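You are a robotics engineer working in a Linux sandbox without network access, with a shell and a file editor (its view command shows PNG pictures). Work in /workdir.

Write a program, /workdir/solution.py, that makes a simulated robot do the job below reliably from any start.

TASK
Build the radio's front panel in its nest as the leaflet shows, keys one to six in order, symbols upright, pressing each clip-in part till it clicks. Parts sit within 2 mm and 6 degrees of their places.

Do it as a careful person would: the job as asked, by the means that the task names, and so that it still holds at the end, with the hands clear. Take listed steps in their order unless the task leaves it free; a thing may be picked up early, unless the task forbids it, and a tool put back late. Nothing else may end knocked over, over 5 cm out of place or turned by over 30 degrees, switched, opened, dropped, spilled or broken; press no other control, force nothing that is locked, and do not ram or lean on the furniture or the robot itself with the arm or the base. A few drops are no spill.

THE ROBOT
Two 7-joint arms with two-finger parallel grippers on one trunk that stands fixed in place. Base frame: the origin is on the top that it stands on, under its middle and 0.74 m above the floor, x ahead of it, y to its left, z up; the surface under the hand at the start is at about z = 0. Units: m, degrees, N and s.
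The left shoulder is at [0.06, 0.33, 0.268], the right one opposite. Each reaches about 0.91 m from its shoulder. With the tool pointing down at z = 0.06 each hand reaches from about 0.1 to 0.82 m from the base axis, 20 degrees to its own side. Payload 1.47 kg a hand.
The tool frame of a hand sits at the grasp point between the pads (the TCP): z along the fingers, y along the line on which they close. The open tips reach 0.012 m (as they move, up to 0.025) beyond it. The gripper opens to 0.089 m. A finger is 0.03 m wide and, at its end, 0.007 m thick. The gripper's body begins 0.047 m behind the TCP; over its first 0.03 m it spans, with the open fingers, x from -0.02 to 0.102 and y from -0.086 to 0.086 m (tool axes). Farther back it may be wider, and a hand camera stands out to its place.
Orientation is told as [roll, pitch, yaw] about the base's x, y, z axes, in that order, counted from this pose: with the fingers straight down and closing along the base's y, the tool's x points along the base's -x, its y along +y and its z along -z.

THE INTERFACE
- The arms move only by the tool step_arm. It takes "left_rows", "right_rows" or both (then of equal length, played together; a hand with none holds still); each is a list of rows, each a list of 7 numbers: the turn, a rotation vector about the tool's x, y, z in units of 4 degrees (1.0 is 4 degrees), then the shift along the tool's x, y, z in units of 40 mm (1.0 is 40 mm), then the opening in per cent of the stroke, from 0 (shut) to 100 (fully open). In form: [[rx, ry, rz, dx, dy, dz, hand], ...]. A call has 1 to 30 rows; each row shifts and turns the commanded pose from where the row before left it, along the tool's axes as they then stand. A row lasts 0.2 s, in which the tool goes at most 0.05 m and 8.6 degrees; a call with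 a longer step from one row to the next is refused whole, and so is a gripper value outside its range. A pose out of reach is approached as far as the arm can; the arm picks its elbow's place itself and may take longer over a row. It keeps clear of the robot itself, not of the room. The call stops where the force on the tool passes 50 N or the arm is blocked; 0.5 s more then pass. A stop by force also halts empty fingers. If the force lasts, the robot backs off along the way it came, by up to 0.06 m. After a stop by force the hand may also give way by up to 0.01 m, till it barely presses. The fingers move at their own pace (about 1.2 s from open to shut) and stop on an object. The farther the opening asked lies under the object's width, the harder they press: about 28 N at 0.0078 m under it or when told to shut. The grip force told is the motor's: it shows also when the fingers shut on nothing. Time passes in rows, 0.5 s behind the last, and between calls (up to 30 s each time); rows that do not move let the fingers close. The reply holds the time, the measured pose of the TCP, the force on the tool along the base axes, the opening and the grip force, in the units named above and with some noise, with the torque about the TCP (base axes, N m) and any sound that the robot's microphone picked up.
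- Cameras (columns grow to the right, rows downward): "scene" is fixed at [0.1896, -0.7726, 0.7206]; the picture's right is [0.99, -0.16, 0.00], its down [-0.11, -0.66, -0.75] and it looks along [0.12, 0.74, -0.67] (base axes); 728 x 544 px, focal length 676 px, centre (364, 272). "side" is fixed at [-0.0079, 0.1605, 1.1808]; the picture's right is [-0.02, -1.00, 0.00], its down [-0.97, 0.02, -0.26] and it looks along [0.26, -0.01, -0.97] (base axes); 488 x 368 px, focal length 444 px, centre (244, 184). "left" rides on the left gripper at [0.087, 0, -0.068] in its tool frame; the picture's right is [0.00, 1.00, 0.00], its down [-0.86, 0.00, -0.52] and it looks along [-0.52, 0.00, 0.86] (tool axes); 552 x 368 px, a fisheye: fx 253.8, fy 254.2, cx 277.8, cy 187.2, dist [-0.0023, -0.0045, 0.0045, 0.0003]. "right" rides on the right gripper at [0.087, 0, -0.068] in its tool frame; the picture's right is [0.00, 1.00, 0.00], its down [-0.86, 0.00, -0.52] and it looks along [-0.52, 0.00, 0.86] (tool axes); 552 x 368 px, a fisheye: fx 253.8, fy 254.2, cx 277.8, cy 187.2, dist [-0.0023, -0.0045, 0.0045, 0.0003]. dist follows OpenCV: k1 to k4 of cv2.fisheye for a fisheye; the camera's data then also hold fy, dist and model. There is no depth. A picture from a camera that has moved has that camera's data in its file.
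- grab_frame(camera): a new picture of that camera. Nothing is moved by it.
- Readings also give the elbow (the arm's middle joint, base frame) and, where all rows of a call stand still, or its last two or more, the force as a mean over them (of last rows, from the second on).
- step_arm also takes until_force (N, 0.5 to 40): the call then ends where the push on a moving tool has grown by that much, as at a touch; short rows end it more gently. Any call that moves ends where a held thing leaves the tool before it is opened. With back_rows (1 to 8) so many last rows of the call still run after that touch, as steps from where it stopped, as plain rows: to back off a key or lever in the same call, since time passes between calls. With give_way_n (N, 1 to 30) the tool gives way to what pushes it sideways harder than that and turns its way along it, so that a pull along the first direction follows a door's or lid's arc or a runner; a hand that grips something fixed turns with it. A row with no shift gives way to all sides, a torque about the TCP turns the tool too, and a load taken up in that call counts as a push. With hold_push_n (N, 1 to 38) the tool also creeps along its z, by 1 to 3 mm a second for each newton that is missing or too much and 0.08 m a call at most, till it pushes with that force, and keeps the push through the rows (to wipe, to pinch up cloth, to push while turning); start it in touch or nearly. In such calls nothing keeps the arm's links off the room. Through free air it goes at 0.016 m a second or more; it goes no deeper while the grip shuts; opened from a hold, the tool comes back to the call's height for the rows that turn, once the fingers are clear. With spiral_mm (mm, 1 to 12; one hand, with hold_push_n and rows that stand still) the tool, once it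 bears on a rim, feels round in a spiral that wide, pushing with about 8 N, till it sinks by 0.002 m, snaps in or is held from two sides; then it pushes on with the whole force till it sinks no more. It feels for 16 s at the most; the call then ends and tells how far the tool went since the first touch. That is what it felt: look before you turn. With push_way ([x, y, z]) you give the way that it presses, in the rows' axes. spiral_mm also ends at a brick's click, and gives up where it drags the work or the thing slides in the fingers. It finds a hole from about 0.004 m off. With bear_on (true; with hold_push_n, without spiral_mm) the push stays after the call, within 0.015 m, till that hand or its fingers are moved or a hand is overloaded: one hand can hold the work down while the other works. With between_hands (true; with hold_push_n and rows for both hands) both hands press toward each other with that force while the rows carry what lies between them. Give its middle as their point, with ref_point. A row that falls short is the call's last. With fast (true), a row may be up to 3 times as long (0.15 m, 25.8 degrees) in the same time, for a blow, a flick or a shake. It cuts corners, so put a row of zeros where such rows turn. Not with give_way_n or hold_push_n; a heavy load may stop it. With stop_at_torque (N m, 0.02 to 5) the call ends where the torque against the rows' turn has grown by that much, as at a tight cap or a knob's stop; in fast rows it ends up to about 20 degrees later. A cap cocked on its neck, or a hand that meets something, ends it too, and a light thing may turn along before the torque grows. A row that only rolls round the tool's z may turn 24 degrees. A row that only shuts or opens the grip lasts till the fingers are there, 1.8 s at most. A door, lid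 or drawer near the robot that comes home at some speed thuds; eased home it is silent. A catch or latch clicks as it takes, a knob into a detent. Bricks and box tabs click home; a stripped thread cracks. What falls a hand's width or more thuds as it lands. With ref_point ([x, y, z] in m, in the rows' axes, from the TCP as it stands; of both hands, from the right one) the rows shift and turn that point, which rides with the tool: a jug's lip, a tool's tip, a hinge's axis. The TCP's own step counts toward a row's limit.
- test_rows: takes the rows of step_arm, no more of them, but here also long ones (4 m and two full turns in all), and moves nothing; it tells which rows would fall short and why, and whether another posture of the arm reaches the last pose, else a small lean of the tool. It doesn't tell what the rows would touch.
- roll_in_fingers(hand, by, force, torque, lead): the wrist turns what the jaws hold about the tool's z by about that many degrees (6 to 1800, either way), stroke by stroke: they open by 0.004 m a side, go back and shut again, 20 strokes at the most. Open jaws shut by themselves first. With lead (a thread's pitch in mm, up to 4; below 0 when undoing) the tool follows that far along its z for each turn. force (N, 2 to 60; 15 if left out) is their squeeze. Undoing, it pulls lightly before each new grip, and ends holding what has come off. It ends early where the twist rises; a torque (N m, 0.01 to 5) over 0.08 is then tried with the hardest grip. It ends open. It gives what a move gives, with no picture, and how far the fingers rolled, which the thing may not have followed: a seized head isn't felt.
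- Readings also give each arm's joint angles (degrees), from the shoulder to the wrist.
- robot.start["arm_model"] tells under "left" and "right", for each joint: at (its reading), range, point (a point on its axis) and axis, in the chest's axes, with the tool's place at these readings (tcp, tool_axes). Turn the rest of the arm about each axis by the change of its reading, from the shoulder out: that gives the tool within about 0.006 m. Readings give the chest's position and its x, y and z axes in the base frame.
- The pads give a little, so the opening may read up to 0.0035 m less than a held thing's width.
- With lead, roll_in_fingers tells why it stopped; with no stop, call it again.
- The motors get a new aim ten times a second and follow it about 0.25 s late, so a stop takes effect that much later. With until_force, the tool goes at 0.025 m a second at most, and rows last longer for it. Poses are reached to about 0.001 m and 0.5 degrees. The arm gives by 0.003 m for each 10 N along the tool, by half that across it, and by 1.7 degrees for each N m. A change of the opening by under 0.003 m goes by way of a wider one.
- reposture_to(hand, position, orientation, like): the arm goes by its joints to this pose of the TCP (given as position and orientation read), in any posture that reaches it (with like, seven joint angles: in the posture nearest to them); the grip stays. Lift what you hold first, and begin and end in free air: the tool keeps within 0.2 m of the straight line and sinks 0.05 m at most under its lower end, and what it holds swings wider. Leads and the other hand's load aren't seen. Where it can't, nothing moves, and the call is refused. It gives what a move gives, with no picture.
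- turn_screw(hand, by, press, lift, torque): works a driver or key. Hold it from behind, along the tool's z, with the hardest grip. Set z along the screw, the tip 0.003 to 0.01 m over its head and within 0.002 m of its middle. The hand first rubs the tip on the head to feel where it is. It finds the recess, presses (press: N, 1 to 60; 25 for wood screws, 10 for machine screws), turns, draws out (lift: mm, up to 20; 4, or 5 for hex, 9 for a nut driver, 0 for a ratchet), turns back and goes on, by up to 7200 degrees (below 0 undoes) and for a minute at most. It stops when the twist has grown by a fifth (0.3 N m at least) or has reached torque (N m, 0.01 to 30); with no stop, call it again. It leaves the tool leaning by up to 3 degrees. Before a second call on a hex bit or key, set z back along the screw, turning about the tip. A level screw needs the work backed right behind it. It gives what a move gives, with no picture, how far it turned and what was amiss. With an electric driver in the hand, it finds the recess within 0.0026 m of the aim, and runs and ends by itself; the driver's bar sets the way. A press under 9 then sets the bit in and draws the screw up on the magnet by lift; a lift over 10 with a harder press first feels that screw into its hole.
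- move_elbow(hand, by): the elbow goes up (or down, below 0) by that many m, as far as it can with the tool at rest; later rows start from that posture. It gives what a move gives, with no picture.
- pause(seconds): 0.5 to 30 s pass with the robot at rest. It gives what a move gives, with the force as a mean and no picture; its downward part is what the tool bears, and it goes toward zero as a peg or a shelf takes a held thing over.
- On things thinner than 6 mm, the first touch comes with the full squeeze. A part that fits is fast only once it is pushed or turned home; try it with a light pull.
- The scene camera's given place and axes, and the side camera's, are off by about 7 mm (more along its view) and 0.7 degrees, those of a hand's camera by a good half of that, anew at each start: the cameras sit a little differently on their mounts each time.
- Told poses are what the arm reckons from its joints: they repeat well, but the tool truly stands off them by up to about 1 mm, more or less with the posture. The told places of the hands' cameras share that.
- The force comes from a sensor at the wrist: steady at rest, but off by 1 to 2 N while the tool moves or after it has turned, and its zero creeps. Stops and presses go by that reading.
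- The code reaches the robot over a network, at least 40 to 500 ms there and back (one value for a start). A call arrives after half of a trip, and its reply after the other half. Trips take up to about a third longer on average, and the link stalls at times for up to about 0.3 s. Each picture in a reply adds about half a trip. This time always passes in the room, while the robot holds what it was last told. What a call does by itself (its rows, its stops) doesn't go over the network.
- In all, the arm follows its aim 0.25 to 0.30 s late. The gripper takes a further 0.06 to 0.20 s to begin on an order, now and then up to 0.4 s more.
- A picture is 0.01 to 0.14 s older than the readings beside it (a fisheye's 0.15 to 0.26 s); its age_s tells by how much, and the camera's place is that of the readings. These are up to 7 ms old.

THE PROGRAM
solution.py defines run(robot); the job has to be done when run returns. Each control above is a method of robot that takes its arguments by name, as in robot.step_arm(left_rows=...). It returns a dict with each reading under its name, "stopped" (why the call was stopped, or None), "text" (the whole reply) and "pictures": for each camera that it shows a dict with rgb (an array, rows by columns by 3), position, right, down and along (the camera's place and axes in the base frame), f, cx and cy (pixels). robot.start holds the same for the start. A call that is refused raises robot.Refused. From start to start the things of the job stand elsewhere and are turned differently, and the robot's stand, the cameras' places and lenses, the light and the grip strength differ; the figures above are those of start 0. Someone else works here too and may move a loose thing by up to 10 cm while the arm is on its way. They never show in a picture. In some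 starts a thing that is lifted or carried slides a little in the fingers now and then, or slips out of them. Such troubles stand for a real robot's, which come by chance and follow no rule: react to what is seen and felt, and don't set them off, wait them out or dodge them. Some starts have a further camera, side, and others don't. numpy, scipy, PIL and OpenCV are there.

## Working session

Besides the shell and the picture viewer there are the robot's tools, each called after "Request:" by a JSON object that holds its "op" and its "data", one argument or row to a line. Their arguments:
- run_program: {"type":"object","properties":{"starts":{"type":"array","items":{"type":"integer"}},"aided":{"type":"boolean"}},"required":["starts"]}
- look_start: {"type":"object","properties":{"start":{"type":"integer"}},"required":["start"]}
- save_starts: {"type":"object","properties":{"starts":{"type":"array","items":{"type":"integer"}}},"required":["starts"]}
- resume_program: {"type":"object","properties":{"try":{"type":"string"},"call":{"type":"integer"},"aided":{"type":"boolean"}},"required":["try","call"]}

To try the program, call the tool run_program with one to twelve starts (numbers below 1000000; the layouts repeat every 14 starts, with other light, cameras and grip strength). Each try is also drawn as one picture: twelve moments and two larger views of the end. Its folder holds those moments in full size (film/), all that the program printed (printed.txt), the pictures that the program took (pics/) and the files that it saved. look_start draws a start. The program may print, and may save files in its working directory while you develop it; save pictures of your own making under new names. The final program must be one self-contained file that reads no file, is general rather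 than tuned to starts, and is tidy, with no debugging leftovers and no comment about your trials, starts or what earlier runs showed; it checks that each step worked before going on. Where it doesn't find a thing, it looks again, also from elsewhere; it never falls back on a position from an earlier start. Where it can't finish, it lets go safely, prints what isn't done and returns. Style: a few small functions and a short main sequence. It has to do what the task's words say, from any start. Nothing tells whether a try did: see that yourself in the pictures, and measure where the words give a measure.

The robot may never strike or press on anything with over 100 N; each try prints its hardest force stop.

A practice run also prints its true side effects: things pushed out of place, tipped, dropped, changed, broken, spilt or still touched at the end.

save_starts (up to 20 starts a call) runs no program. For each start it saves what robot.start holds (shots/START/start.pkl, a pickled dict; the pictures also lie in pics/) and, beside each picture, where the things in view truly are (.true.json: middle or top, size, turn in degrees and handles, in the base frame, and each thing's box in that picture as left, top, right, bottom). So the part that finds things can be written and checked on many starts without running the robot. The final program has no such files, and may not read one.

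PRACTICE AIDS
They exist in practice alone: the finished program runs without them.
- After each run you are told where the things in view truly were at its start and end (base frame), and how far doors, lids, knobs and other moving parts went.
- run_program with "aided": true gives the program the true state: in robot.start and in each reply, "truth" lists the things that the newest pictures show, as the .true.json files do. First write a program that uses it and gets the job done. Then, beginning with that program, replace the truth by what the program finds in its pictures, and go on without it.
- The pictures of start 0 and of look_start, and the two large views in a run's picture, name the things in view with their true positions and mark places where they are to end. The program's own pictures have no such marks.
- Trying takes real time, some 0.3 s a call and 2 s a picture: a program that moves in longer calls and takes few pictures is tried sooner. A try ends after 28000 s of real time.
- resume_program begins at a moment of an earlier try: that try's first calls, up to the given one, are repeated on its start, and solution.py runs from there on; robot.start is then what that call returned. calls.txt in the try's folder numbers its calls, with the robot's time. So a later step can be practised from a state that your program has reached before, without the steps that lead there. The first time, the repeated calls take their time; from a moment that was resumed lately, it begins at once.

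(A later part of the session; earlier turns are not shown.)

```bash
cd /workdir && cat src/c_vision.py src/d_kin.py
```

```text
# ---------------------------------------------------------------- pictures

CAMERA = np.array([[0, -0.8557, -0.5175, 0.0865], [1, 0, 0, 0], [0, -0.5175, 0.8557, -0.068], [0, 0, 0, 1]])
MARGIN = 0.012  # of bare bench that is expected around a thing


def ramp(x, low, high):
    return np.clip((x - low) / (high - low), 0, 1)


def tints(rgb):
    """How much lighter, bluer and greener than the bench a colour is."""
    r, g, b = np.moveaxis(np.log((np.maximum(rgb, 0) + 12) / (BENCH + 12)), -1, 0)
    return (r + g + b) / 3, b - r, g - (r + b) / 2


def features(rgb):
    """Per pixel: not bench, light or dark, red or blue, green.  All are zero on the bench."""
    light, blue, green = tints(rgb)
    unlike = ramp(norm([blue, 2 * green, 0.6 * (light - np.clip(light, -0.35, 0))], axis=0), 0.17, 0.37)
    kinds = [np.ones_like(light), 0.9 * ramp(light, -0.6, 0.1) - 0.45,
             ramp(-blue, 0.8, 1.3) - ramp(blue, -0.1, 0.3), ramp(green, 0.1, 0.3)]
    return np.float32(np.stack(kinds, -1) * unlike[..., None])


def balanced(rgb):
    """The picture with its colour cast and shading taken out, so that the bench has its own colour."""
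    soft = cv2.GaussianBlur(rgb, (0, 0), 1.5)
    colour = BENCH
    for blue_limit, green_limit in ((0.3, 0.12), (0.2, 0.07)):
        light, blue, green = tints(soft * BENCH / colour)
        bench = (abs(blue) < blue_limit) & (abs(green) < green_limit) & (light > -0.6)
        if bench.any():
            colour = np.median(soft[bench], 0)
    sums = np.dstack([soft * bench[..., None], bench])
    sums = cv2.blur(cv2.blur(sums, (55, 55)), (55, 55))
    return rgb * BENCH * (sums[..., 3:] + 0.03) / (sums[..., :3] + 0.03 * colour)


def sample(image, pixels, how=cv2.INTER_LINEAR):
    return cv2.remap(image, np.float32(pixels), None, how)


class View:
    """A picture from a hand's camera, and where it was taken."""

    def __init__(self, picture, tool, mount, gap, body):
        self.rgb = balanced(np.float32(picture["rgb"]))
        self.features = features(cv2.GaussianBlur(self.rgb, (0, 0), 0.6))
        self.focal = np.array([picture["f"], picture["fy"]])
        self.centre = np.array([picture["cx"], picture["cy"]]) - 0.4
        self.bend = np.r_[picture["dist"][::-1], 1]
        self.tool, self.mount, self.body = tool, mount, body
        self.hand = [(finger_shape(gap), tool)]

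    @property
    def camera(self):
        return self.tool @ self.mount

    @property
    def eye(self):
        return self.camera[:3, 3]

    def lens(self, points):
        """Pixels of points given in the camera's frame."""
        radius = norm(points[..., :2], axis=-1, keepdims=True) + 1e-12
        angle = np.arctan2(radius, points[..., 2:])
        return self.centre + self.focal * points[..., :2] / radius * angle * np.polyval(self.bend, angle ** 2)

    def project(self, points):
        return self.lens(apply(inv(self.camera), points))

    def rays(self, pixels):
        """Directions of pixels in the camera's frame."""
        flat = (pixels - self.centre) / self.focal
        angle = radius = norm(flat, axis=-1, keepdims=True) + 1e-12
        for _ in range(4):
            angle = radius / np.polyval(self.bend, angle ** 2)
        return np.concatenate([flat / radius * np.sin(angle), np.cos(angle)], -1)

    def inside(self, pixels):
        size = np.array(self.rgb.shape[1::-1])
        return ((pixels > 4) & (pixels < size - 5)).all(-1) & (norm(pixels - self.centre, axis=-1) < 0.475 * size[0])

    def sees(self, points, scene=()):
        """Which points are in the picture, and not behind the robot or a thing of the scene."""
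        seen = self.inside(self.project(points))
        rays = points[seen] - self.eye
        free, lengths = trace([*self.hand, *scene], self.eye, rays)[0] > 1, np.sum(rays ** 2, 1)
        for centre, radius in zip(self.body[:, :3] - self.eye, self.body[:, 3]):
            nearest = np.clip(rays @ centre / lengths, 0, 1)
            free &= nearest * (nearest * lengths - 2 * rays @ centre) + centre @ centre > radius ** 2
        seen[seen] = free
        return seen

    def edges(self, shape, T, reach, scene=()):
        """Where the edges of a shape, at T in the camera's frame, are found within reach pixels."""
        points, ways = np.vstack([prism.edges for prism in shape]).swapaxes(0, 1)
        shown = self.inside(self.lens(apply(T, points)))
        points, ways = points[shown], ways[shown]
        pixels = self.lens(apply(T, points))
        across = (self.lens(apply(T, points + 1e-5 * ways)) - pixels)[:, ::-1] * [-1, 1]
        across /= norm(across, axis=1, keepdims=True) + 1e-12
        beside = pixels[:, None] + np.c_[[-1.5, -0.03, 0.03, 1.5]] * across[:, None]
        scene = [(shape, T)] + [(s, inv(self.camera) @ place) for s, place in (*self.hand, *scene)]
        depth, colour = trace(scene, np.zeros(3), self.rays(beside.reshape(-1, 2)))
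        jumps = np.diff(colour.reshape(-1, 4, 3), axis=1)
        sizes = norm(jumps, axis=2)
        plain = (sizes[:, 1] > 25) & (sizes[:, 0] + sizes[:, 2] < 1)
        plain &= depth.reshape(-1, 4)[:, 1:3].min(1) > norm(apply(T, points), axis=1) - 0.5 * MM
        points, pixels, across = points[plain], pixels[plain], across[plain]
        offset, strength = self.steepest(pixels, across, jumps[plain, 1] / sizes[plain, 1:2], reach)
        return points, pixels + offset[:, None] * across, across, ramp(strength, 3, 20)

    def steepest(self, pixels, across, contrast, reach):
        """Where, on a short line through each pixel, the colour changes fastest in the expected way."""
        if not len(pixels):
            return np.zeros(0), np.zeros(0)
        steps = np.arange(-reach - 0.5, reach + 0.51, 0.25)
        colours = sample(self.rgb, pixels[:, None] + steps[:, None] * across[:, None], cv2.INTER_CUBIC)
        profile = np.einsum("nsc,nc->ns", colours, contrast)
        slope = profile[:, 4:] - profile[:, :-4]
        best = slope[:, 1:-1].argmax(1) + 1
        before, peak, after = (slope[np.arange(len(best)), best + k] for k in (-1, 0, 1))
        offset = steps[best + 2] + 0.125 * np.clip((before - after) / (before - 2 * peak + after - 1e-6), -1, 1)
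        bleed = 0.25 * np.sign(contrast.sum(1))  # light bleeds into the darker side
        return offset + bleed, np.where(peak >= np.maximum(before, after), peak, 0)


def fit_edges(views, shape, place, spread, reaches, scene=()):
    """The numbers x, each about as large as its spread, that lay the shape's edges on those seen.

    place(x) gives the shape's pose in each view's camera frame.  The share of edges found is returned too.
    """
    def misfit(x):
        return np.concatenate([np.sum((view.lens(apply(T, points)) - pixels) * across, 1)
                               for view, T, (points, pixels, across, _) in zip(views, place(x * spread), found)])

    x, unit = np.zeros(len(spread)), np.eye(len(spread))
    for reach in reaches:
        found = [view.edges(shape, T, reach, scene) for view, T in zip(views, place(x * spread))]
        strength = np.concatenate([edges[3] for edges in found])
        before = error = misfit(x)
        J = np.transpose([misfit(x + 1e-3 * e) - before for e in unit]) / 1e-3
        for power in (1, 1, 2, 2, 2, 2):
            weight = 4 * strength / (1 + (4 * error / reach) ** 2) ** power
            step = -np.linalg.solve(J.T @ (J * weight[:, None]) + unit, J.T @ (weight * before) + x)
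            error = before + J @ step
        x = x + step
    return x * spread, np.sum((abs(error) < 0.8) & (strength > 0)) / (len(error) + 3)


def refine(views, shape, T, spread, reaches=(5, 3, 2, 1.5), scene=()):
    """The pose near T whose edges fit the views.  spread: mm and degrees along and about the shape's axes."""
    x, share = fit_edges(views, shape, lambda x: [inv(view.camera) @ T @ twist(x) for view in views],
                         np.r_[np.multiply(spread[:3], MM), np.radians(spread[3:])], reaches, scene)
    return T @ twist(x), share


def patch(frame, half, cell):
    """A square of points in the frame's x-y plane, as rows (y) by columns (x)."""
    steps = cell * np.arange(-round(half / cell), round(half / cell) + 1)
    return apply(frame, np.stack(np.meshgrid(steps, steps, [0]), -1)[:, :, 0])


def extent(shape):
    return max(norm(prism.edges[:, 0], axis=1).max() for prism in shape)


def likeness(seen, known, shape, T, points, eye):
    """How well, from 0 to 1, each cell's surroundings look like the shape as it shows on the points from eye."""
    drawn = features(trace([(shape, T)], eye, (points - eye).reshape(-1, 3))[1].reshape(points.shape))
    margin = np.ones([2 * round(MARGIN / norm(points[0, 1] - points[0, 0])) + 1] * 2)
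    counts = cv2.dilate(np.float32(drawn[..., 0] > 0), margin) * ~np.isnan(drawn[..., 0])
    drawn = np.nan_to_num(drawn)
    power = np.sum(drawn ** 2, -1)

    def correlate(image, template):
        pad = len(template) // 2
        return cv2.matchTemplate(np.pad(np.float32(image), ((pad, pad), (pad, pad), (0, 0))), template, cv2.TM_CCORR)

    seen = seen * known[..., None]
    both = correlate(np.dstack([np.sum(seen ** 2, -1), known]), np.dstack([counts, 0.8 * power]))
    return 2 * correlate(seen, drawn) / (both + 0.2 * power.sum())


def match(view, shape, poses, middle, radius, cell, scene=()):
    """The best fit, within radius of middle, of the shape in any of the poses (given about x = y = 0)."""
    half = 1.1 * extent(shape) + MARGIN
    points, small = patch(pose(*middle), radius + half, cell), patch(pose(*middle), half, cell)
    seen, known = sample(view.features, view.project(points)), view.sees(points, scene)
    scores = np.array([likeness(seen, known, shape, pose(*middle[:2]) @ T, small, view.eye) for T in poses])
    scores *= norm(points - middle, axis=-1) < radius
    best, row, column = np.unravel_index(scores.argmax(), scores.shape)
    return pose(*points[row, column, :2]) @ poses[best], scores.max()


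def read_symbol(view, T, parts):
    """Guesses, best first, of which key stands at T: how well its symbol fits, the key and its pose."""
    def detail(image):
        return image - cv2.GaussianBlur(image, (0, 0), 9)

    guesses = []
    for yaw in (0, 90, 180, 270):
        top = patch(T @ pose(z=0.019, yaw=yaw), 0.0075, 0.0001)
        seen = detail(cv2.GaussianBlur(sample(view.rgb, view.project(top), cv2.INTER_CUBIC).mean(-1), (0, 0), 2))
        for part in parts:
            drawn = np.zeros((151, 151), np.float32)
            cv2.polylines(drawn, [np.int32(np.reshape(stroke, (-1, 2)) + 75.5) for stroke in part.symbol], False, 1, 15)
            scores = cv2.matchTemplate(seen[10:-10, 10:-10], detail(cv2.GaussianBlur(drawn, (0, 0), 5))[28:-28, 28:-28], cv2.TM_CCOEFF_NORMED)
            _, score, _, at = cv2.minMaxLoc(scores)
            guesses.append((score, part, T @ pose(yaw=yaw) @ pose(*np.subtract(at, 18) * 0.0001)))
    return sorted(guesses, key=lambda guess: -guess[0])


# ---------------------------------------------------------------- the robot's body

# Balls that cover the left arm in the SQUARE posture: link, place from the shoulder, radius.
SQUARE = np.array([0.0, 0, 0, 90, 0, 90, 0])
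ARM_BALLS = np.array([
    (1, 0, -40, 0, 52), (1, 0, -75, 0, 55), (1, 0, -80, 60, 48), (1, 0, -70, 120, 50), (1, 0, -10, 125, 50),
    (1, 0, 0, 180, 48), (2, 0, 25, 215, 66), (2, 15, 75, 250, 46), (2, 52, 85, 293, 50), (3, 52, 30, 293, 48),
    (3, 60, -10, 300, 68), (3, 100, 0, 345, 48), (3, 150, 0, 370, 46), (4, 205, 0, 370, 44),
    (4, 255, 10, 370, 42), (4, 300, 45, 370, 34), (4, 345, 65, 370, 36), (4, 395, 55, 370, 45),
    (5, 395, 0, 370, 48), (5, 435, 0, 370, 48), (5, 471, 0, 365, 48), (5, 471, 0, 320, 42), (5, 471, 0, 280, 42)])
HAND_BALLS = [(0, 0, -120, 40), (0, 0, -90, 38), (0, 25, -70, 30), (0, -25, -70, 30), (-38, 0, -100, 27),
              (93, 0, -81, 22), (65, 0, -108, 14)]
TRUNK_BALLS = ([(0, 0, z, 52) for z in (5, 35)] + [(x, 0, 100, 36) for x in range(-85, 51, 27)]
               + [(-8 - 7.2 * i, 0, 110 + 33 * i, 28) for i in range(20)])


def hand_balls(gap):
    """Balls that cover a hand, in the tool frame."""
    y, z = gap / 2 / MM, fingertip(gap) / MM
    finger = [(x, y + 3.5, z - 4, 4) for x in (-12, -6, 0, 6, 12)]
    finger += [(x, y + 7, z - up, 8) for x in (-9, 0, 9) for up in (20, 33)]
    finger += [(0, y + 20, z - 52, 20), (0, 0.8 * y + 30, z - 72, 22)]
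    return np.vstack([HAND_BALLS, finger, np.multiply(finger, [1, -1, 1, 1])]) * MM


def ball_gaps(moving, fixed):
    """Each moving ball's least distance from the fixed ones."""
    fixed = fixed.reshape(-1, 4)
    gaps = (cdist(moving[..., :3].reshape(-1, 3), fixed[:, :3]) - fixed[:, 3]).min(1)
    return gaps.reshape(moving.shape[:-1]) - moving[..., 3]


class Chain:
    """The kinematics of one arm.  The methods take many postures (rows of joint angles) at once."""

    def __init__(self, start, side):
        model = start["arm_model"][side]
        chest, self.tool = pose(*start["chest position"]), pose(*model["tcp"])
        chest[:3, :3], self.tool[:3, :3] = np.transpose(start["chest axes"]), np.transpose(model["tool_axes"])
        self.tool = chest @ self.tool
        self.at, self.range = np.array(model["at"]), np.array(model["range"])
        self.point = apply(chest, model["point"])
        self.axis = model["axis"] @ chest[:3, :3].T / norm(model["axis"], axis=1, keepdims=True)
        self.shoulder, self.outward = self.point[0], np.sign(self.point[0, 1])
        centres = self.shoulder + ARM_BALLS[:, 1:4] * [1, self.outward, 1] * MM
        self.centres = self.carry(inv(self.frames(SQUARE))[:, ARM_BALLS[:, 0]], centres)[0]
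        self.column = np.array([(*self.shoulder[:2], z, 0.052 if z else 0.065)
                                for z in np.linspace(0, self.shoulder[2], 11)])

    @staticmethod
    def carry(frames, points):
        return (frames[..., :3, :3] @ points[..., None])[..., 0] + frames[..., :3, 3]

    def frames(self, q):
        """How each link has moved from the posture that the model was given in."""
        angles = np.radians(np.atleast_2d(q) - self.at)[..., None, None]
        K = np.cross(np.eye(3), self.axis[:, None])
        F = np.tile(np.eye(4), (len(angles), 7, 1, 1))
        F[..., :3, :3] += np.sin(angles) * K + (1 - np.cos(angles)) * (K @ K)
        F[..., :3, 3] = self.point - self.carry(F, self.point)
        for i in range(1, 7):
            F[:, i] = F[:, i - 1] @ F[:, i]
        return F

    def poses(self, q):
        return self.frames(q)[:, 6] @ self.tool

    def balls(self, q, hand):
        """Balls (x, y, z, radius) that cover the arm, followed by those of the hand."""
        F = self.frames(q)
        centres = np.hstack([self.carry(F[:, ARM_BALLS[:, 0]], self.centres),
                             self.carry(F[:, 6:] @ self.tool, hand[:, :3])])
        return np.dstack([centres, np.tile(np.r_[ARM_BALLS[:, 4] * MM, hand[:, 3]], (len(F), 1))])

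    def guess(self, targets, swivel=0):
        """Postures with the elbow up that face the targets, the upper arm turned by swivel."""
        facing, sign = heading(targets[:, :3, 3] - self.shoulder), np.sign(self.axis[0, 2])
        q = np.tile([0.0, 0, 0, 110, 0, 70, 0], (len(targets), 1))
        q[:, 0], q[:, 2] = sign * facing - swivel, swivel
        q[:, 6] = -sign * wrap(heading(targets[:, :3, 1]) + 90 - facing)
        return q

    def solve(self, targets, q):
        """The postures near q that reach the targets, and which of them do so within the joints' ranges."""
        q = np.array(np.broadcast_to(q, (len(targets), 7)))
        todo = np.arange(len(q))
        for _ in range(30):
            F = self.frames(q[todo])
            now = F[:, 6] @ self.tool
            error = np.c_[targets[todo, :3, 3] - now[:, :3, 3], 0.2 * rotvec(targets[todo] @ inv(now))]
            axes = (F[..., :3, :3] @ self.axis[..., None])[..., 0]
            Jt = np.dstack([np.cross(axes, now[:, None, :3, 3] - self.carry(F, self.point)), 0.2 * axes])
            step = np.degrees(Jt @ np.linalg.solve(Jt.swapaxes(1, 2) @ Jt + 1e-4 * np.eye(6), error[..., None]))[..., 0]
            q[todo] += step * 25 / np.maximum(abs(step).max(1, keepdims=True), 25)
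            todo = todo[norm(error, axis=1) > 3e-4]
            if not len(todo):
                break
        middle = self.range.mean(1)
        q = wrap(q - middle) + middle
        reached = (abs(q - middle) < np.ptp(self.range, axis=1) / 2 - 5).all(1)
        reached[todo] = False
        return q, reached
```

```bash
cd /workdir && cat src/e_arm.py src/f_cell.py
```

```text
# ---------------------------------------------------------------- moving

class Stuck(Exception):
    """A step did not go as planned."""


def seconds(a, b):
    """About how long an arm takes from one posture to another."""
    return norm((a - b) * [1, 1, 1, 1, 1, 1, 0.7], axis=-1) / 50


class Arm:
    """One arm: its readings, the room around it, and its moves."""

    def __init__(self, cell, side):
        self.cell, self.side = cell, side
        self.chain = Chain(cell.state, side)
        self.aim, self.opening = self.tool, self.gap  # what it was last told
        self.mount, self.nest, self.load = CAMERA, None, []
        around = np.array([pose(*self.chain.shoulder[:2], z, azimuth) @ pose(radius, yaw=180) @ DOWN for azimuth, radius, z
                           in grid(range(-150, 151, 30), (0.22, 0.35, 0.5), (0.13, 0.25, 0.38))])
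        q, reached = self.chain.solve(around, self.chain.guess(around))
        self.stations = q[reached]

    def reading(self, name):
        return self.cell.state[f"{self.side}_{name}"]

    @property
    def tool(self):
        turned = Rotation.from_euler("xyz", self.reading("orientation"), degrees=True)
        return twist([*self.reading("position"), *turned.as_rotvec()]) @ DOWN

    @property
    def gap(self):
        return self.reading("finger_gap")

    @property
    def joints(self):
        return np.array(self.reading("joint angles"))

    @property
    def other(self):
        return next(arm for arm in self.cell.arms if arm is not self)

    def balls(self, q=None):
        return self.chain.balls(self.joints if q is None else q, np.vstack([hand_balls(self.gap), *self.load]))

    def clearance(self, balls, boxes, *others):
        """Per posture, the room to spare: to the rest of the robot, then to each box."""
        upper, lower = balls[:, :6, None], balls[:, None, 15:]
        itself = (norm(upper[..., :3] - lower[..., :3], axis=-1) - upper[..., 3] - lower[..., 3]).min((1, 2))
        body = [itself, ball_gaps(balls[:, 5:], self.cell.stand).min(1), *(ball_gaps(balls, o).min(1) for o in others)]
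        return np.transpose([np.min(body, 0) - 0.014, *(box_gaps(balls, box).min(1) for box in boxes)])

    def waypoints(self, goal):
        """Postures that may lie on the way to goal: over the straight line, and all round the shoulder."""
        q = np.linspace(self.joints, goal, 5)
        line = self.chain.poses(q)
        line[:, :3, 3] = np.linspace(line[0, :3, 3], line[-1, :3, 3], 5)
        q, reached = self.chain.solve(np.vstack([pose(z=z) @ line for z in (0.01, 0.04, 0.12)]), np.tile(q, (3, 1)))
        return np.vstack([q[reached], *(np.c_[self.stations[:, :6], np.full(len(self.stations), roll)]
                                        for roll in (self.joints[6], goal[6]))])

    def route(self, goal, refused):
        """The quickest chain of postures to goal that keeps clear of everything and of the refused hops."""
        def room(q):
            return self.clearance(self.balls(q), self.cell.airspace, other)

        def passable(a, b):
            q = np.linspace(a, b, int(abs(b - a).max() / 2) + 3)
            path, spare = self.chain.poses(q)[:, :3, 3], room(q)
            return ((spare > np.minimum(spare[0], 0) - 0.003).all()
                    and norm(path - np.linspace(path[0], path[-1], len(q)), axis=1).max() < 0.14
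                    and path[:, 2].min() > path[[0, -1], 2].min() - 0.04
                    and all(seconds(a, c) + seconds(b, d) > 0.1 for c, d in refused))

        other, between = self.other.balls(), self.waypoints(goal)
        nodes = np.vstack([self.joints, goal, between[room(between).min(1) > 0]])
        cost = 1 + seconds(nodes[:, None], nodes)
        for _ in range(1200):
            time, onward = dijkstra(cost, indices=1, return_predecessors=True)
            if time[0] == np.inf:
                break
            chain = [0]
            while chain[-1] != 1:
                chain.append(onward[chain[-1]])
            blocked = [(a, b) for a, b in zip(chain, chain[1:]) if not passable(nodes[a], nodes[b])]
            if not blocked:
                return nodes[chain[1:]]
            for a, b in blocked:
                cost[a, b] = cost[b, a] = np.inf
        raise Stuck(f"the {self.side} arm finds no way")

    def travel(self, goal, tool=None):
        """Go through free air to a posture, and there to exactly this pose of the tool."""
        refused = []
        while len(refused) < 4:
            route = self.route(goal, refused)
            stops = self.chain.poses(route)
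            if tool is not None:
                stops[-1] = tool
            try:
                for q, T in zip(route, stops):
                    angles = Rotation.from_matrix((T @ DOWN)[:3, :3]).as_euler("xyz", degrees=True)
                    stopped = self.cell.call("reposture_to", hand=self.side, position=T[:3, 3].tolist(),
                                             orientation=angles.tolist(), like=q.tolist())
                    self.aim = self.tool if stopped else T
                    if stopped:
                        raise Stuck(f"the {self.side} arm was stopped on its way")
                return
            except self.cell.robot.Refused:
                refused.append((self.joints, q))
        raise Stuck(f"the {self.side} arm won't go there")

    def give_way(self, needed):
        """Park where these balls have room, unless they have it already."""
        q = np.vstack([self.stations + np.eye(7)[6] * roll for roll in (-120, 0, 120)])
        q = np.vstack([self.joints, q[self.clearance(self.balls(q), self.cell.airspace, self.other.balls()).min(1) > 0.02]])
        crowding = np.exp(-np.maximum(ball_gaps(self.balls(q), needed), 0) / 0.02).sum(1)
        best = np.argmin(30 * crowding + seconds(q, q[0]) + 2 * (np.arange(len(q)) > 0))
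        if best:
            self.travel(q[best])

    def go(self, postures, tool):
        """Travel to the first of the postures, with the other arm out of the way of them all."""
        self.other.give_way(self.balls(np.vstack([np.linspace(self.joints, postures[0], 4)[1:-1], postures])))
        self.travel(postures[0], tool)

    def step(self, rows, **options):
        percent = min(100.0, 100 * self.opening / STROKE)
        return self.cell.call("step_arm", **{f"{self.side}_rows": [[*map(float, row), percent] for row in rows]}, **options)

    def slide(self, target, pace=0.02, **options):
        """Move the tool straight to a pose, by pace in each row.  Tells why it stopped early, if it did."""
        change = inv(self.aim) @ target
        spin, shift = rotvec(change), change[:3, 3]
        count = min(30, 1 + int(max(norm(shift) / pace, norm(spin) / 0.12)))
        stopped = self.step([np.r_[np.degrees(spin) / 4, Rotation.from_rotvec(-spin * i / count).apply(shift) / 0.04] / count
                             for i in range(count)], **options)
        self.aim = self.tool if stopped else target
        return stopped

    def rise(self, height):
        self.slide(pose(z=height) @ self.aim, 0.014)

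    def push(self, depth, force, pace=0.001):
        """Go down by depth at most, till the tool meets this force.  Tells whether it met it."""
        start = self.aim
        stopped = self.slide(pose(z=-depth) @ start, pace, until_force=force)
        if stopped and "row's line" in stopped:
            self.aim = pose(z=self.tool[2, 3] - start[2, 3]) @ start
        return bool(stopped)

    def grip(self, opening):
        self.opening = float(opening)
        self.step(np.zeros((1, 6)))

    def picture(self):
        self.cell.call("pause", seconds=0.5)
        picture = self.cell.robot.grab_frame(camera=self.side)["pictures"][self.side]
        body = np.vstack([self.cell.stand, self.balls()[0, :len(ARM_BALLS)], *self.other.balls()])
        return View(picture, self.tool, self.mount, self.gap, body)


# ---------------------------------------------------------------- the workplace

CARRY = 0.072  # height of a carried part's underside
# Boxes that the arms keep out of, as two corners in the nest's frame.
FURNITURE = [((-2, -2, -1), (2, 2, 0)), ((-2, 0.43, -1), (2, 2, 2)), ((-2, -2, -1), (-0.82, 2, 2)),
             ((-2, -2, -1), (-0.58, -0.12, 2)), ((0.62, -2, -1), (2, 2, 0.15)),
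             ((-0.138, -0.083, -1), (0.138, 0.083, 0.012)), ((-0.138, -0.067, -1), (0.138, 0.067, 0.029))]
OVER_PARTS = [((-2, -2, -1), (2, 2, 0.035)), ((-0.145, -0.085, -1), (0.145, 0.085, 0.065))]
LEAFLET_BOX = ((-0.22, -0.02, -0.16), (0.22, 0.325, 0.008))
ANY_LEAFLET = ((-0.45, -0.02, -0.25), (0.45, 0.33, 0))


class Map:
    """The bench top, pieced together from the best picture of each place."""

    CELL = 0.003

    def __init__(self, nest):
        self.points = patch(nest @ pose(y=0.05, z=0.01), 0.594, self.CELL)[69:-69]
        self.features = np.zeros((*self.points.shape[:2], 4), np.float32)
        self.quality = np.zeros(self.points.shape[:2])
        self.views = np.full(self.points.shape[:2], None)

    def distance(self, place):
        return norm(self.points[..., :2] - place[:2], axis=-1)

    def add(self, view, scene):
        offset = view.eye - self.points
        quality = offset[..., 2] ** 3 / norm(offset, axis=-1) ** 4
        better = quality > np.maximum(0.8 * self.quality, 0.55)
        better[better] = view.sees(self.points[better], scene)
        self.features[better] = sample(view.features, view.project(self.points))[better]
        self.quality[better], self.views[better] = quality[better], view

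    def forget(self, place, radius):
        near = self.distance(place) < radius
        self.features[near], self.quality[near] = 0, 0

    def hints(self, shape, poses):
        """Places that look somewhat like the shape, each with the view that shows it."""
        square = patch(pose(z=0.01), extent(shape) + MARGIN, self.CELL)
        scores = np.max([likeness(self.features, self.quality > 0.1, shape, T, square, np.array([0, 0, 9.0]))
                         for T in poses], 0) * (self.quality > 0.1)
        for _ in range(10):
            best = np.unravel_index(scores.argmax(), scores.shape)
            if scores[best] > 0.4:
                yield scores[best], self.points[best], self.views[best]
            scores[self.distance(self.points[best]) < extent(shape) + 0.012] = 0

    def blank(self, near):
        """The place most worth a look, because little around it has been seen, or None."""
        unseen = np.float32(self.quality == 0)
        worth = cv2.GaussianBlur(unseen, (0, 0), 30, borderType=cv2.BORDER_CONSTANT) * cv2.erode(unseen, np.ones((5, 5)))
        best = np.unravel_index((worth / (0.15 + self.distance(near))).argmax(), worth.shape)
        self.quality[(self.distance(self.points[best]) < 0.05) & (self.quality == 0)] = 0.01
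        return self.points[best] if worth[best] > 0 else None


class Cell:
    """The robot at its bench, and what it knows of it."""

    def __init__(self, robot):
        self.robot, self.state, self.sounds = robot, robot.start, ""
        self.arms = [Arm(self, side) for side in ("left", "right")]
        self.stand = np.vstack([np.array(TRUNK_BALLS) * MM, *(arm.chain.column for arm in self.arms)])
        self.random = np.random.default_rng(0)
        self.nest, self.map, self.scene, self.solids, self.airspace = None, None, [], [], []

    def call(self, control, **arguments):
        """Work one of the robot's controls.  Tells why it was stopped, if it was."""
        self.state = getattr(self.robot, control)(**arguments)
        self.sounds += str(self.state.get("heard") or "")
        return self.state["stopped"]

    def furnish(self, nest, leaflet=None):
        """Set out what stands on the bench.  A leaflet that has not been seen may be anywhere behind the nest."""
        self.nest, self.map = nest, Map(nest)
        self.scene = [(NEST_OUTLINE, nest)]
        self.solids = [(nest, *box) for box in FURNITURE]
        if leaflet is None:
            self.solids.append((nest @ pose(y=0.15) @ LEAFLET_LEAN, *ANY_LEAFLET))
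        else:
            self.solids.append((leaflet, *LEAFLET_BOX))
            self.scene.append((LEAFLET_OUTLINE, leaflet))
        self.airspace = self.solids + [(nest, *box) for box in OVER_PARTS]
        above = trace(self.scene, np.array([0, 0, 50.0]), self.map.points.reshape(-1, 3) - [0, 0, 50])[0]
        self.map.quality.flat[above < 1] = 0.01

    def reach(self, tools, costs, opening, arms, drop=0.0):
        """Ways to bring a hand down onto one of the tool poses, the cheapest first: (arm, index, postures)."""
        ways, hand = [], hand_balls(opening)
        for arm, swivel in itertools.product(arms, (0, -30, 30)):
            above, reached = arm.chain.solve(pose(z=drop) @ tools, arm.chain.guess(tools, swivel))
            there, lowered = arm.chain.solve(tools, above)
            high, low = arm.chain.balls(above, hand), arm.chain.balls(there, hand)
            spare_high, spare_low = arm.clearance(high, self.airspace), arm.clearance(low, self.solids)
            cost = (costs + seconds(arm.joints, above) + abs(swivel) / 15 + self.random.uniform(0, 0.5, len(tools))
                    + 3 * ramp(np.minimum(spare_high[:, 0], spare_low[:, 0]), 0.025, 0)
                    + 2 * ramp(spare_low[:, -1], 0.015, 0) + 3 * ramp(there[:, 3], 60, 30)
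                    + 3 * (ball_gaps(low, arm.other.balls()).min(1) < 0.03))
            free = reached & lowered & (spare_high.min(1) > 0) & (spare_low.min(1) > 0)
            ways += [(cost[i], arm, i, np.array([above[i], there[i]])) for i in np.flatnonzero(free)]
        return [way[1:] for way in sorted(ways, key=lambda way: way[0])]

    def approach(self, ways, tools):
        """Take the first of the ways that proves to be open.  Gives its arm and index."""
        for arm, index, postures in itertools.islice(ways, 6):
            try:
                arm.go(postures, tools[index])
                return arm, index
            except Stuck:
                continue
        raise Stuck("no hand can get there")

    def look(self, target, distance, toward=(0, 0, 1), arms=None):
        """Take a picture of a point from about this distance and direction, and add it to the map."""
        choices = grid(range(0, 360, 20), (0, 16, 32, -16), (1, 1.3, 1.8))
        sight = np.array([-0.276, 0, 0.961])  # from the camera past the fingers, in the tool frame
        tools = np.array([pose(*target, yaw) @ turn(pitch=pitch) @ DOWN @ pose(*-CAMERA[:3, 3] - far * distance * sight)
                          for yaw, pitch, far in choices])
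        astray = np.degrees(np.arccos(np.clip(-tools[:, :3, :3] @ sight @ toward / norm(toward), -1, 1)))
        costs = (astray / 10) ** 2 + abs(choices[:, 1]) / 16 + 10 * (choices[:, 2] - 1)
        arms = arms or self.arms
        arm, _ = self.approach(self.reach(tools, costs, max(arm.gap for arm in arms), arms), tools)
        view = arm.picture()
        self.map.add(view, self.scene)
        return view
```

```bash
cd /workdir && cat src/g_find.py src/h_job.py src/z_dev.py mk.sh
```

```text
# ---------------------------------------------------------------- finding things

LIKELY = 0.62
ON_BENCH, FREE = (3, 3, 0, 0, 0, 8), (3, 3, 4, 6, 6, 6)  # how a found pose may still be off: mm and degrees


def spot_nest(view):
    """The nest's pose, found by its green board, and how well it fits the picture."""
    green = cv2.morphologyEx(np.uint8(view.features[..., 3] > 0.5), cv2.MORPH_CLOSE, np.ones((7, 7)))
    _, _, stats, centres = cv2.connectedComponentsWithStats(green)
    fits = [(None, 0)]
    for i in 1 + np.argsort(-stats[1:, cv2.CC_STAT_AREA])[:2]:
        ray = view.camera[:3, :3] @ view.rays(centres[i])
        if ray[2] < -0.3 and stats[i, cv2.CC_STAT_AREA] > 500:
            middle = view.eye + ray * (0.022 - view.eye[2]) / ray[2]
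            fits.append(match(view, NEST, [pose(yaw=yaw) for yaw in range(0, 360, 6)], middle, 0.08, 0.004))
    return max(fits, key=lambda fit: fit[1])


def find_nest(cell):
    """Look for the nest from where the hands are, then from higher up and with the cameras turned."""
    for yaw in (0, -40, 80, 40, -160):
        for arm in cell.arms if yaw else ():
            arm.slide(pose(-0.02, 0, 0.03) @ arm.tool @ pose(yaw=yaw), until_force=8)
        views = [arm.picture() for arm in cell.arms]
        (nest, score), view = max(zip(map(spot_nest, views), views), key=lambda fit: fit[0][1])
        if score > 0.79:
            return max((refine([view], NEST, nest @ pose(yaw=yaw), (10, 10, 0, 0, 0, 5), (6, 4, 3, 2))
                        for yaw in (0, 180)), key=lambda fit: fit[1])[0]
    raise Stuck("the nest is not to be seen")


def find_leaflet(cell):
    for x in (0, -0.15, 0.15):
        foot = apply(cell.nest, (x, 0.22, 0))
        view = cell.look(foot, 0.4, cell.nest[:3, :3] @ (0, -0.55, 1))
        poses = [pose(yaw=heading(cell.nest[:3, 0]) + yaw) @ LEAFLET_LEAN for yaw in range(-15, 16, 3)]
        leaflet, score = match(view, LEAFLET, poses, foot, 0.2, 0.005)
        leaflet, score = match(view, LEAFLET, poses, leaflet[:3, 3], 0.05, 0.004)
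        leaflet, share = refine([view], LEAFLET, leaflet, (10, 4, 7, 0, 2, 1.2), (6, 4, 3, 2))
        note("leaflet", inv(cell.nest) @ leaflet, score, share)
        if score > 0.65:
            return leaflet
    return None


def calibrate(cell, arm):
    """Find, from four sides, both where the nest is for this arm and how its camera sits on the hand."""
    def nest(x):
        return cell.nest @ twist([x[0], x[1], 0, 0, 0, x[2]])

    views = []
    for distance in (0.19, 0.24):
        views += [cell.look(apply(cell.nest, (0.06 * x, 0, 0.025)), distance, cell.nest[:3, :3] @ (x, y, 5), [arm])
                  for x, y in ((1, 1), (-1, 1), (-1, -1), (1, -1))]
        x, share = fit_edges(views, NEST, lambda x: [inv(view.camera @ twist(x[3:])) @ nest(x) for view in views],
                             np.array([0.01, 0.01, 0.05, 0.004, 0.004, 0.004, 0.009, 0.009, 0.009]), (10, 6, 3, 2, 1.5))
        note("calibrate " + arm.side, nest(x), x[3:] * 1000, share)
        if share > 0.6:
            arm.nest, arm.mount = nest(x), arm.mount @ twist(x[3:])
            for view in views:
                view.mount = arm.mount
            return
    raise Stuck("the nest does not look as it should")


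def examine(cell, view, part, at):
    """How well, from 0 to 1, the view shows the part's shape near this place, and its pose there."""
    size = extent(part.shape)
    T, score = match(view, part.shape, part.poses, at, 0.012 + 0.15 * size, np.clip(size / 25, 0.001, 0.004), cell.scene)
    T, share = max((refine([view], part.shape, T @ pose(yaw=yaw), ON_BENCH, scene=cell.scene) for yaw in (0, 180)),
                   key=lambda fit: fit[1])
    note("    examine", T, score, share)
    return (2 * score + share) / 3, T


def read_key(view, part, T):
    """How well this key's symbol fits the key at T, by how much better than any other, and its pose."""
    guesses = read_symbol(view, T, [key for key in PARTS if key.shape is part.shape])
    mine = next(guess for guess in guesses if guess[1] is part)
    rival = next(guess for guess in guesses if guess is not mine)
    note("    symbol", mine[0], rival[0], rival[1].name)
    return mine[0], mine[0] - rival[0], mine[2]


def best_guess(cell, part, visited):
    """Where the pictures so far show the part most likely to be, and how likely that is."""
    guesses = [(0, None)]
    for at, view in cell.map.hints(part.shape, part.poses[::2]):
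        score, T = examine(cell, view, part, at)
        if part.symbol and score > LIKELY:
            lead = read_key(view, part, T)[1]
            score = LIKELY + 0.2 + lead * ramp(norm(view.eye - at), 0.4, 0.15)
        if all(norm(T[:2, 3] - place[:2]) > 0.012 for place in visited):
            guesses.append((score, apply(T, (0, 0, part.size[2] / 2 * MM))))
    return max(guesses, key=lambda guess: guess[0])


def find(cell, part, near):
    """The part's pose, and the close view that shows it."""
    visited = []
    for _ in range(12):
        score, at = best_guess(cell, part, visited)
        note(" guess", score, at)
        blank = cell.map.blank(near) if score < LIKELY else None
        if blank is not None:
            cell.look(blank, 0.33)
        elif at is not None:
            visited.append(at)
            cell.map.forget(at, extent(part.shape) + 0.005)
            view = cell.look(at, 0.12 + 0.6 * extent(part.shape))
            score, T = examine(cell, view, part, at)
            symbol, lead, T = read_key(view, part, T) if part.symbol else (1, 1, T)
            note(" close", T, score, symbol, lead, part=part)
            if score > 0.72 and symbol > 0.75 and lead > 0.015:
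                return T, view
        else:
            break
    cell.map.forget(near, 9)
    raise Stuck("it is not to be seen")


# ---------------------------------------------------------------- the job

SLACK = 0.01  # the fingers open this much wider than a part


def grasps(part):
    """Poses of the tool in the part's frame that hold it across its depth, and how awkward each is."""
    choices = grid(ANY_WAY if part.turns == ANY_WAY else (0, 180), (0, -15, 15, -30, 30))
    tools = []
    for yaw, pitch in choices:
        lean = np.sin(np.radians(pitch))
        tips = pose(*np.add(part.tips, (0, 0, 15 * abs(lean) * (1 - abs(lean)))) * MM, yaw) @ turn(pitch=pitch)
        tools.append(tips @ pose(-0.015 * lean, 0, fingertip(part.width)) @ DOWN)
    return np.array(tools), abs(choices[:, 1]) / 3


def seatings(cell, arm, part, grasp):
    """The ways to bring the part, so held, to its seat, and the tool's poses when it is home."""
    homes = np.array([arm.nest @ pose(*np.multiply(part.seat, MM), yaw) @ grasp for yaw in part.turns])
    drop = CARRY - (part.seat[2] + part.entry) * MM
    return cell.reach(pose(z=part.entry * MM) @ homes, 0, part.width, [arm], drop), homes


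def clutter(view, part, T, tools):
    """For each pose of the tool, how much of the room for its fingers is taken by other things."""
    feet = grid((-0.016, -0.008, 0, 0.008, 0.016), np.outer((-1, 1), part.width / 2 + np.array([0.006, 0.012, 0.018])).flat, [0.022])
    points = np.array([apply(tool, feet) for tool in tools])
    return np.mean(sample(view.features[..., 0], view.project(points)) * view.sees(points, [(part.shape, T)]), 1)


def pick(cell, part, T, view):
    """Take the part from the bench.  Gives the arm that holds it and the tool's pose in the part's frame."""
    holds, costs = grasps(part)
    ways = cell.reach(T @ holds, costs + 20 * clutter(view, part, T, T @ holds), part.width + SLACK, cell.arms, CARRY - T[2, 3])
    ways = (way for way in ways if seatings(cell, way[0], part, holds[way[1]])[0])
    arm, index = cell.approach(ways, pose(z=CARRY - T[2, 3]) @ T @ holds)
    arm.grip(part.width + SLACK)
    view = arm.picture()
    now, share = refine([view], part.shape, T, ON_BENCH, scene=cell.scene)
    note(" hover", now, share, arm.side, index, part=part)
    if share < 0.5 or norm(now[:3, 3] - T[:3, 3]) > 0.004:
        cell.map.forget(T[:3, 3], 0.12 + extent(part.shape))
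        cell.map.add(view, cell.scene)
        raise Stuck("it has been moved")
    cell.map.forget(T[:3, 3], 0.012 + extent(part.shape))
    target = now @ holds[index]
    arm.slide(pose(z=0.025) @ target)
    arm.slide(target, 0.003, until_force=5)
    if arm.tool[2, 3] > target[2, 3] + 0.002:
        arm.slide(pose(z=CARRY) @ target)
        raise Stuck("the fingers met something")
    arm.grip(part.width - part.squeeze * MM)
    grasp = inv(now) @ arm.tool
    arm.rise(CARRY - T[2, 3], pace=0.015)
    spots = grid(*(np.linspace(5 - side / 2, side / 2 - 5, side // 30 + 2) for side in part.size[:2]), [10]) * MM
    arm.load = np.c_[apply(inv(grasp), spots), np.full(len(spots), 0.01)]
    return arm, grasp, now


def check_hold(arm, part):
    if arm.gap < arm.opening + 0.0008:
        arm.load = []
        arm.cell.map.forget(arm.tool[:3, 3], 9)
        raise Stuck("it is not in the fingers")


def let_go(arm, part, rest):
    """Ease the push on a part that is down, open the fingers a little and draw them away upward."""
    push = arm.reading("contact_force")[2] - rest
    arm.rise(0.00027 * max(push - 1, 0))
    arm.grip(part.width + 0.0036)
    arm.load = []
    arm.rise(CARRY + 0.028 - arm.tool[2, 3], pace=0.012)


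def lower(arm, part, home):
    """Bring the part down to its seat and, if it clips in, press till it clicks.  Tells whether it is home."""
    cell, entry = arm.cell, pose(z=part.entry * MM) @ home
    arm.slide(pose(z=0.004) @ entry, 0.012)
    arm.slide(entry)
    note(" entry", inv(home) @ arm.tool, part=part)
    cell.sounds = ""
    arm.rise(-part.entry * MM - 0.006, pace=0.001, until_force=9 if part.clips else 3)
    note(" down", inv(home) @ arm.tool, part=part)
    if not part.clips:
        return arm.tool[2, 3] < home[2, 3] + (part.fall + 1.5) * MM
    for _ in range(2):
        if "snap" not in cell.sounds and arm.tool[2, 3] < home[2, 3] + 0.004:
            arm.rise(-0.008, pace=0.001, until_force=6)
            note(" more", inv(home) @ arm.tool, part=part)
    if "snap" not in cell.sounds:
        arm.rise(0.004)
        arm.step(np.zeros((10, 6)), spiral_mm=3, hold_push_n=22)
        note(" spiral", inv(home) @ arm.tool, part=part)
    return "snap" in cell.sounds


def put_down(cell, arm, part, grasp, T):
    tools = np.array([T @ grasp])
    cell.approach(cell.reach(tools, 0, part.width, [arm], CARRY), pose(z=CARRY) @ tools)
    rest = arm.reading("contact_force")[2]
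    arm.slide(pose(z=0.015) @ tools[0])
    arm.rise(-0.02, pace=0.0015, until_force=3)
    let_go(arm, part, rest)


def fit(cell, part):
    """One attempt to find a part, take it and seat it."""
    T, view = find(cell, part, cell.nest[:3, 3])
    arm, grasp, T = pick(cell, part, T, view)
    check_hold(arm, part)
    ways, homes = seatings(cell, arm, part, grasp)
    _, index = cell.approach(ways, pose(z=CARRY - part.seat[2] * MM) @ homes)
    view = arm.picture()
    check_hold(arm, part)
    held, share = refine([view], part.shape, view.tool @ inv(grasp), (2, 0.5, 0, 0, 3, 1))
    note(" held", grasp @ inv(view.tool) @ held, share, part=part)
    rest = arm.reading("contact_force")[2]
    if not lower(arm, part, homes[index]):
        arm.rise(CARRY - part.seat[2] * MM)
        put_down(cell, arm, part, grasp, T)
        raise Stuck("it does not go into its seat")
    let_go(arm, part, rest)


def run(robot):
    cell = Cell(robot)
    nest = find_nest(cell)
    for arm in cell.arms:
        arm.grip(0.03)
    cell.furnish(nest)
    cell.furnish(nest, find_leaflet(cell))
    for arm in cell.arms:
        calibrate(cell, arm)
    for part in PARTS:
        for _ in range(2):
            try:
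                note("== " + part.name)
                fit(cell, part)
                break
            except Stuck as trouble:
                print(f"{part.name}: {trouble}")


# ---- dev wrapper (not part of the final program)
import pickle as _pk, time as _time, traceback as _tb
np.set_printoptions(suppress=True, precision=2, linewidth=220)
_DEV = dict(log=[], n=0, truth=[], t=0, cell=None, out=None, t0=_time.time())
_NAMES = {"light guide": "guide", "display": "display", "power key": "power", "eject key": "eject", "bezel": "bezel", "slot trim": "trim",
          "left ring": "ring", "right ring": "ring", "left knob": "fascia knob", "right knob": "fascia knob",
          **{f"key {i + 1}": w for i, w in enumerate("one two three four five six".split())}}


def _fmt(x):
    if isinstance(x, np.ndarray) and x.shape == (4, 4):
        return "<%.1f %.1f %.1f | %.1f %.1f %.1f>" % (*x[:3, 3] * 1000, *Rotation.from_matrix(x[:3, :3]).as_euler("xyz", degrees=True))
    if isinstance(x, (float, np.floating)):
        return "%.3f" % x
    return str(x)


def _w(s):
    if _DEV["out"] is None:
        _DEV["out"] = open("notes.txt", "w")
    _DEV["out"].write(s + "\n"); _DEV["out"].flush()


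def note(tag, *a, part=None):
    s = f"{_DEV['t']:.0f}s #{_DEV['n']} {tag} " + " ".join(map(_fmt, a))
    if part is not None:
        s += "".join(f"  TRUE {np.array(t['centre']) * 1000} {t['yaw']} {t['tilt']}" for t in _DEV["truth"] if _NAMES[part.name] in t["name"])
    _w(s)


class _Spy:
    def __init__(s, robot):
        s.r, s.start, s.Refused = robot, robot.start, robot.Refused
        s.last = robot.start

    def __getattr__(s, name):
        def f(**k):
            _DEV["n"] += 1
            try:
                d = getattr(s.r, name)(**k)
            except s.r.Refused as e:
                _DEV["n"] -= 1
                note("REFUSED", name, str(e)[:100], k.get("hand"), np.array(k.get("like", 0)), s.last["left_joint angles"], s.last["right_joint angles"]); raise
            _DEV["t"] = d.get("t", _DEV["t"]); _DEV["truth"] = d.get("truth", _DEV["truth"])
            if name == "grab_frame":
                p = dict(d["pictures"][k["camera"]]); p["rgb"] = cv2.imencode(".png", p["rgb"])[1]
                _pk.dump((k["camera"], p, {a: b for a, b in s.last.items() if a not in ("pictures", "text")}, d.get("truth")), open("v%04d.pkl" % _DEV["n"], "wb"))
            else:
                s.last = d
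                side = k.get("hand") or ("left" if "left_rows" in k else "right" if "right_rows" in k else None)
                if side:
                    _w(f"      . #{_DEV['n']} {d['t']} {name[:4]} {side[0]} {np.array(d[side + '_position']) * 1000} {d[side + '_orientation']} F{d[side + '_contact_force']} g{d[side + '_finger_gap'] * 1000:.1f}/{d[side + '_grasp_force']} {(d['stopped'] or '')[:110]} {d.get('heard') or ''}")
            _DEV["log"].append((_DEV["n"], name, k, {a: b for a, b in d.items() if a not in ("pictures", "text")}))
            return d
        return f


_run = run
_cell_init = Cell.__init__
def _ci(self, robot):
    _DEV["cell"] = self; _cell_init(self, robot)
Cell.__init__ = _ci


def run(robot):
    try:
        globals().get("dev_main", _run)(_Spy(robot))
    except Exception:
        _w(_tb.format_exc()); print(_tb.format_exc()[-900:])
    c = _DEV["cell"]
    _pk.dump(dict(log=_DEV["log"], start={a: b for a, b in robot.start.items() if a != "pictures"},
                  cal={a.side: (a.mount, getattr(a, "nest", None)) for a in c.arms}, scene=[T for _, T in c.scene]), open("log.pkl", "wb"))
    print("dev: robot time", _DEV["t"], "real", round(_time.time() - _DEV["t0"]), "cpu", round(_time.process_time()))
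#!/bin/sh
cd /workdir; cat src/[a-h]_*.py src/z_dev.py "$@" > solution.py
```

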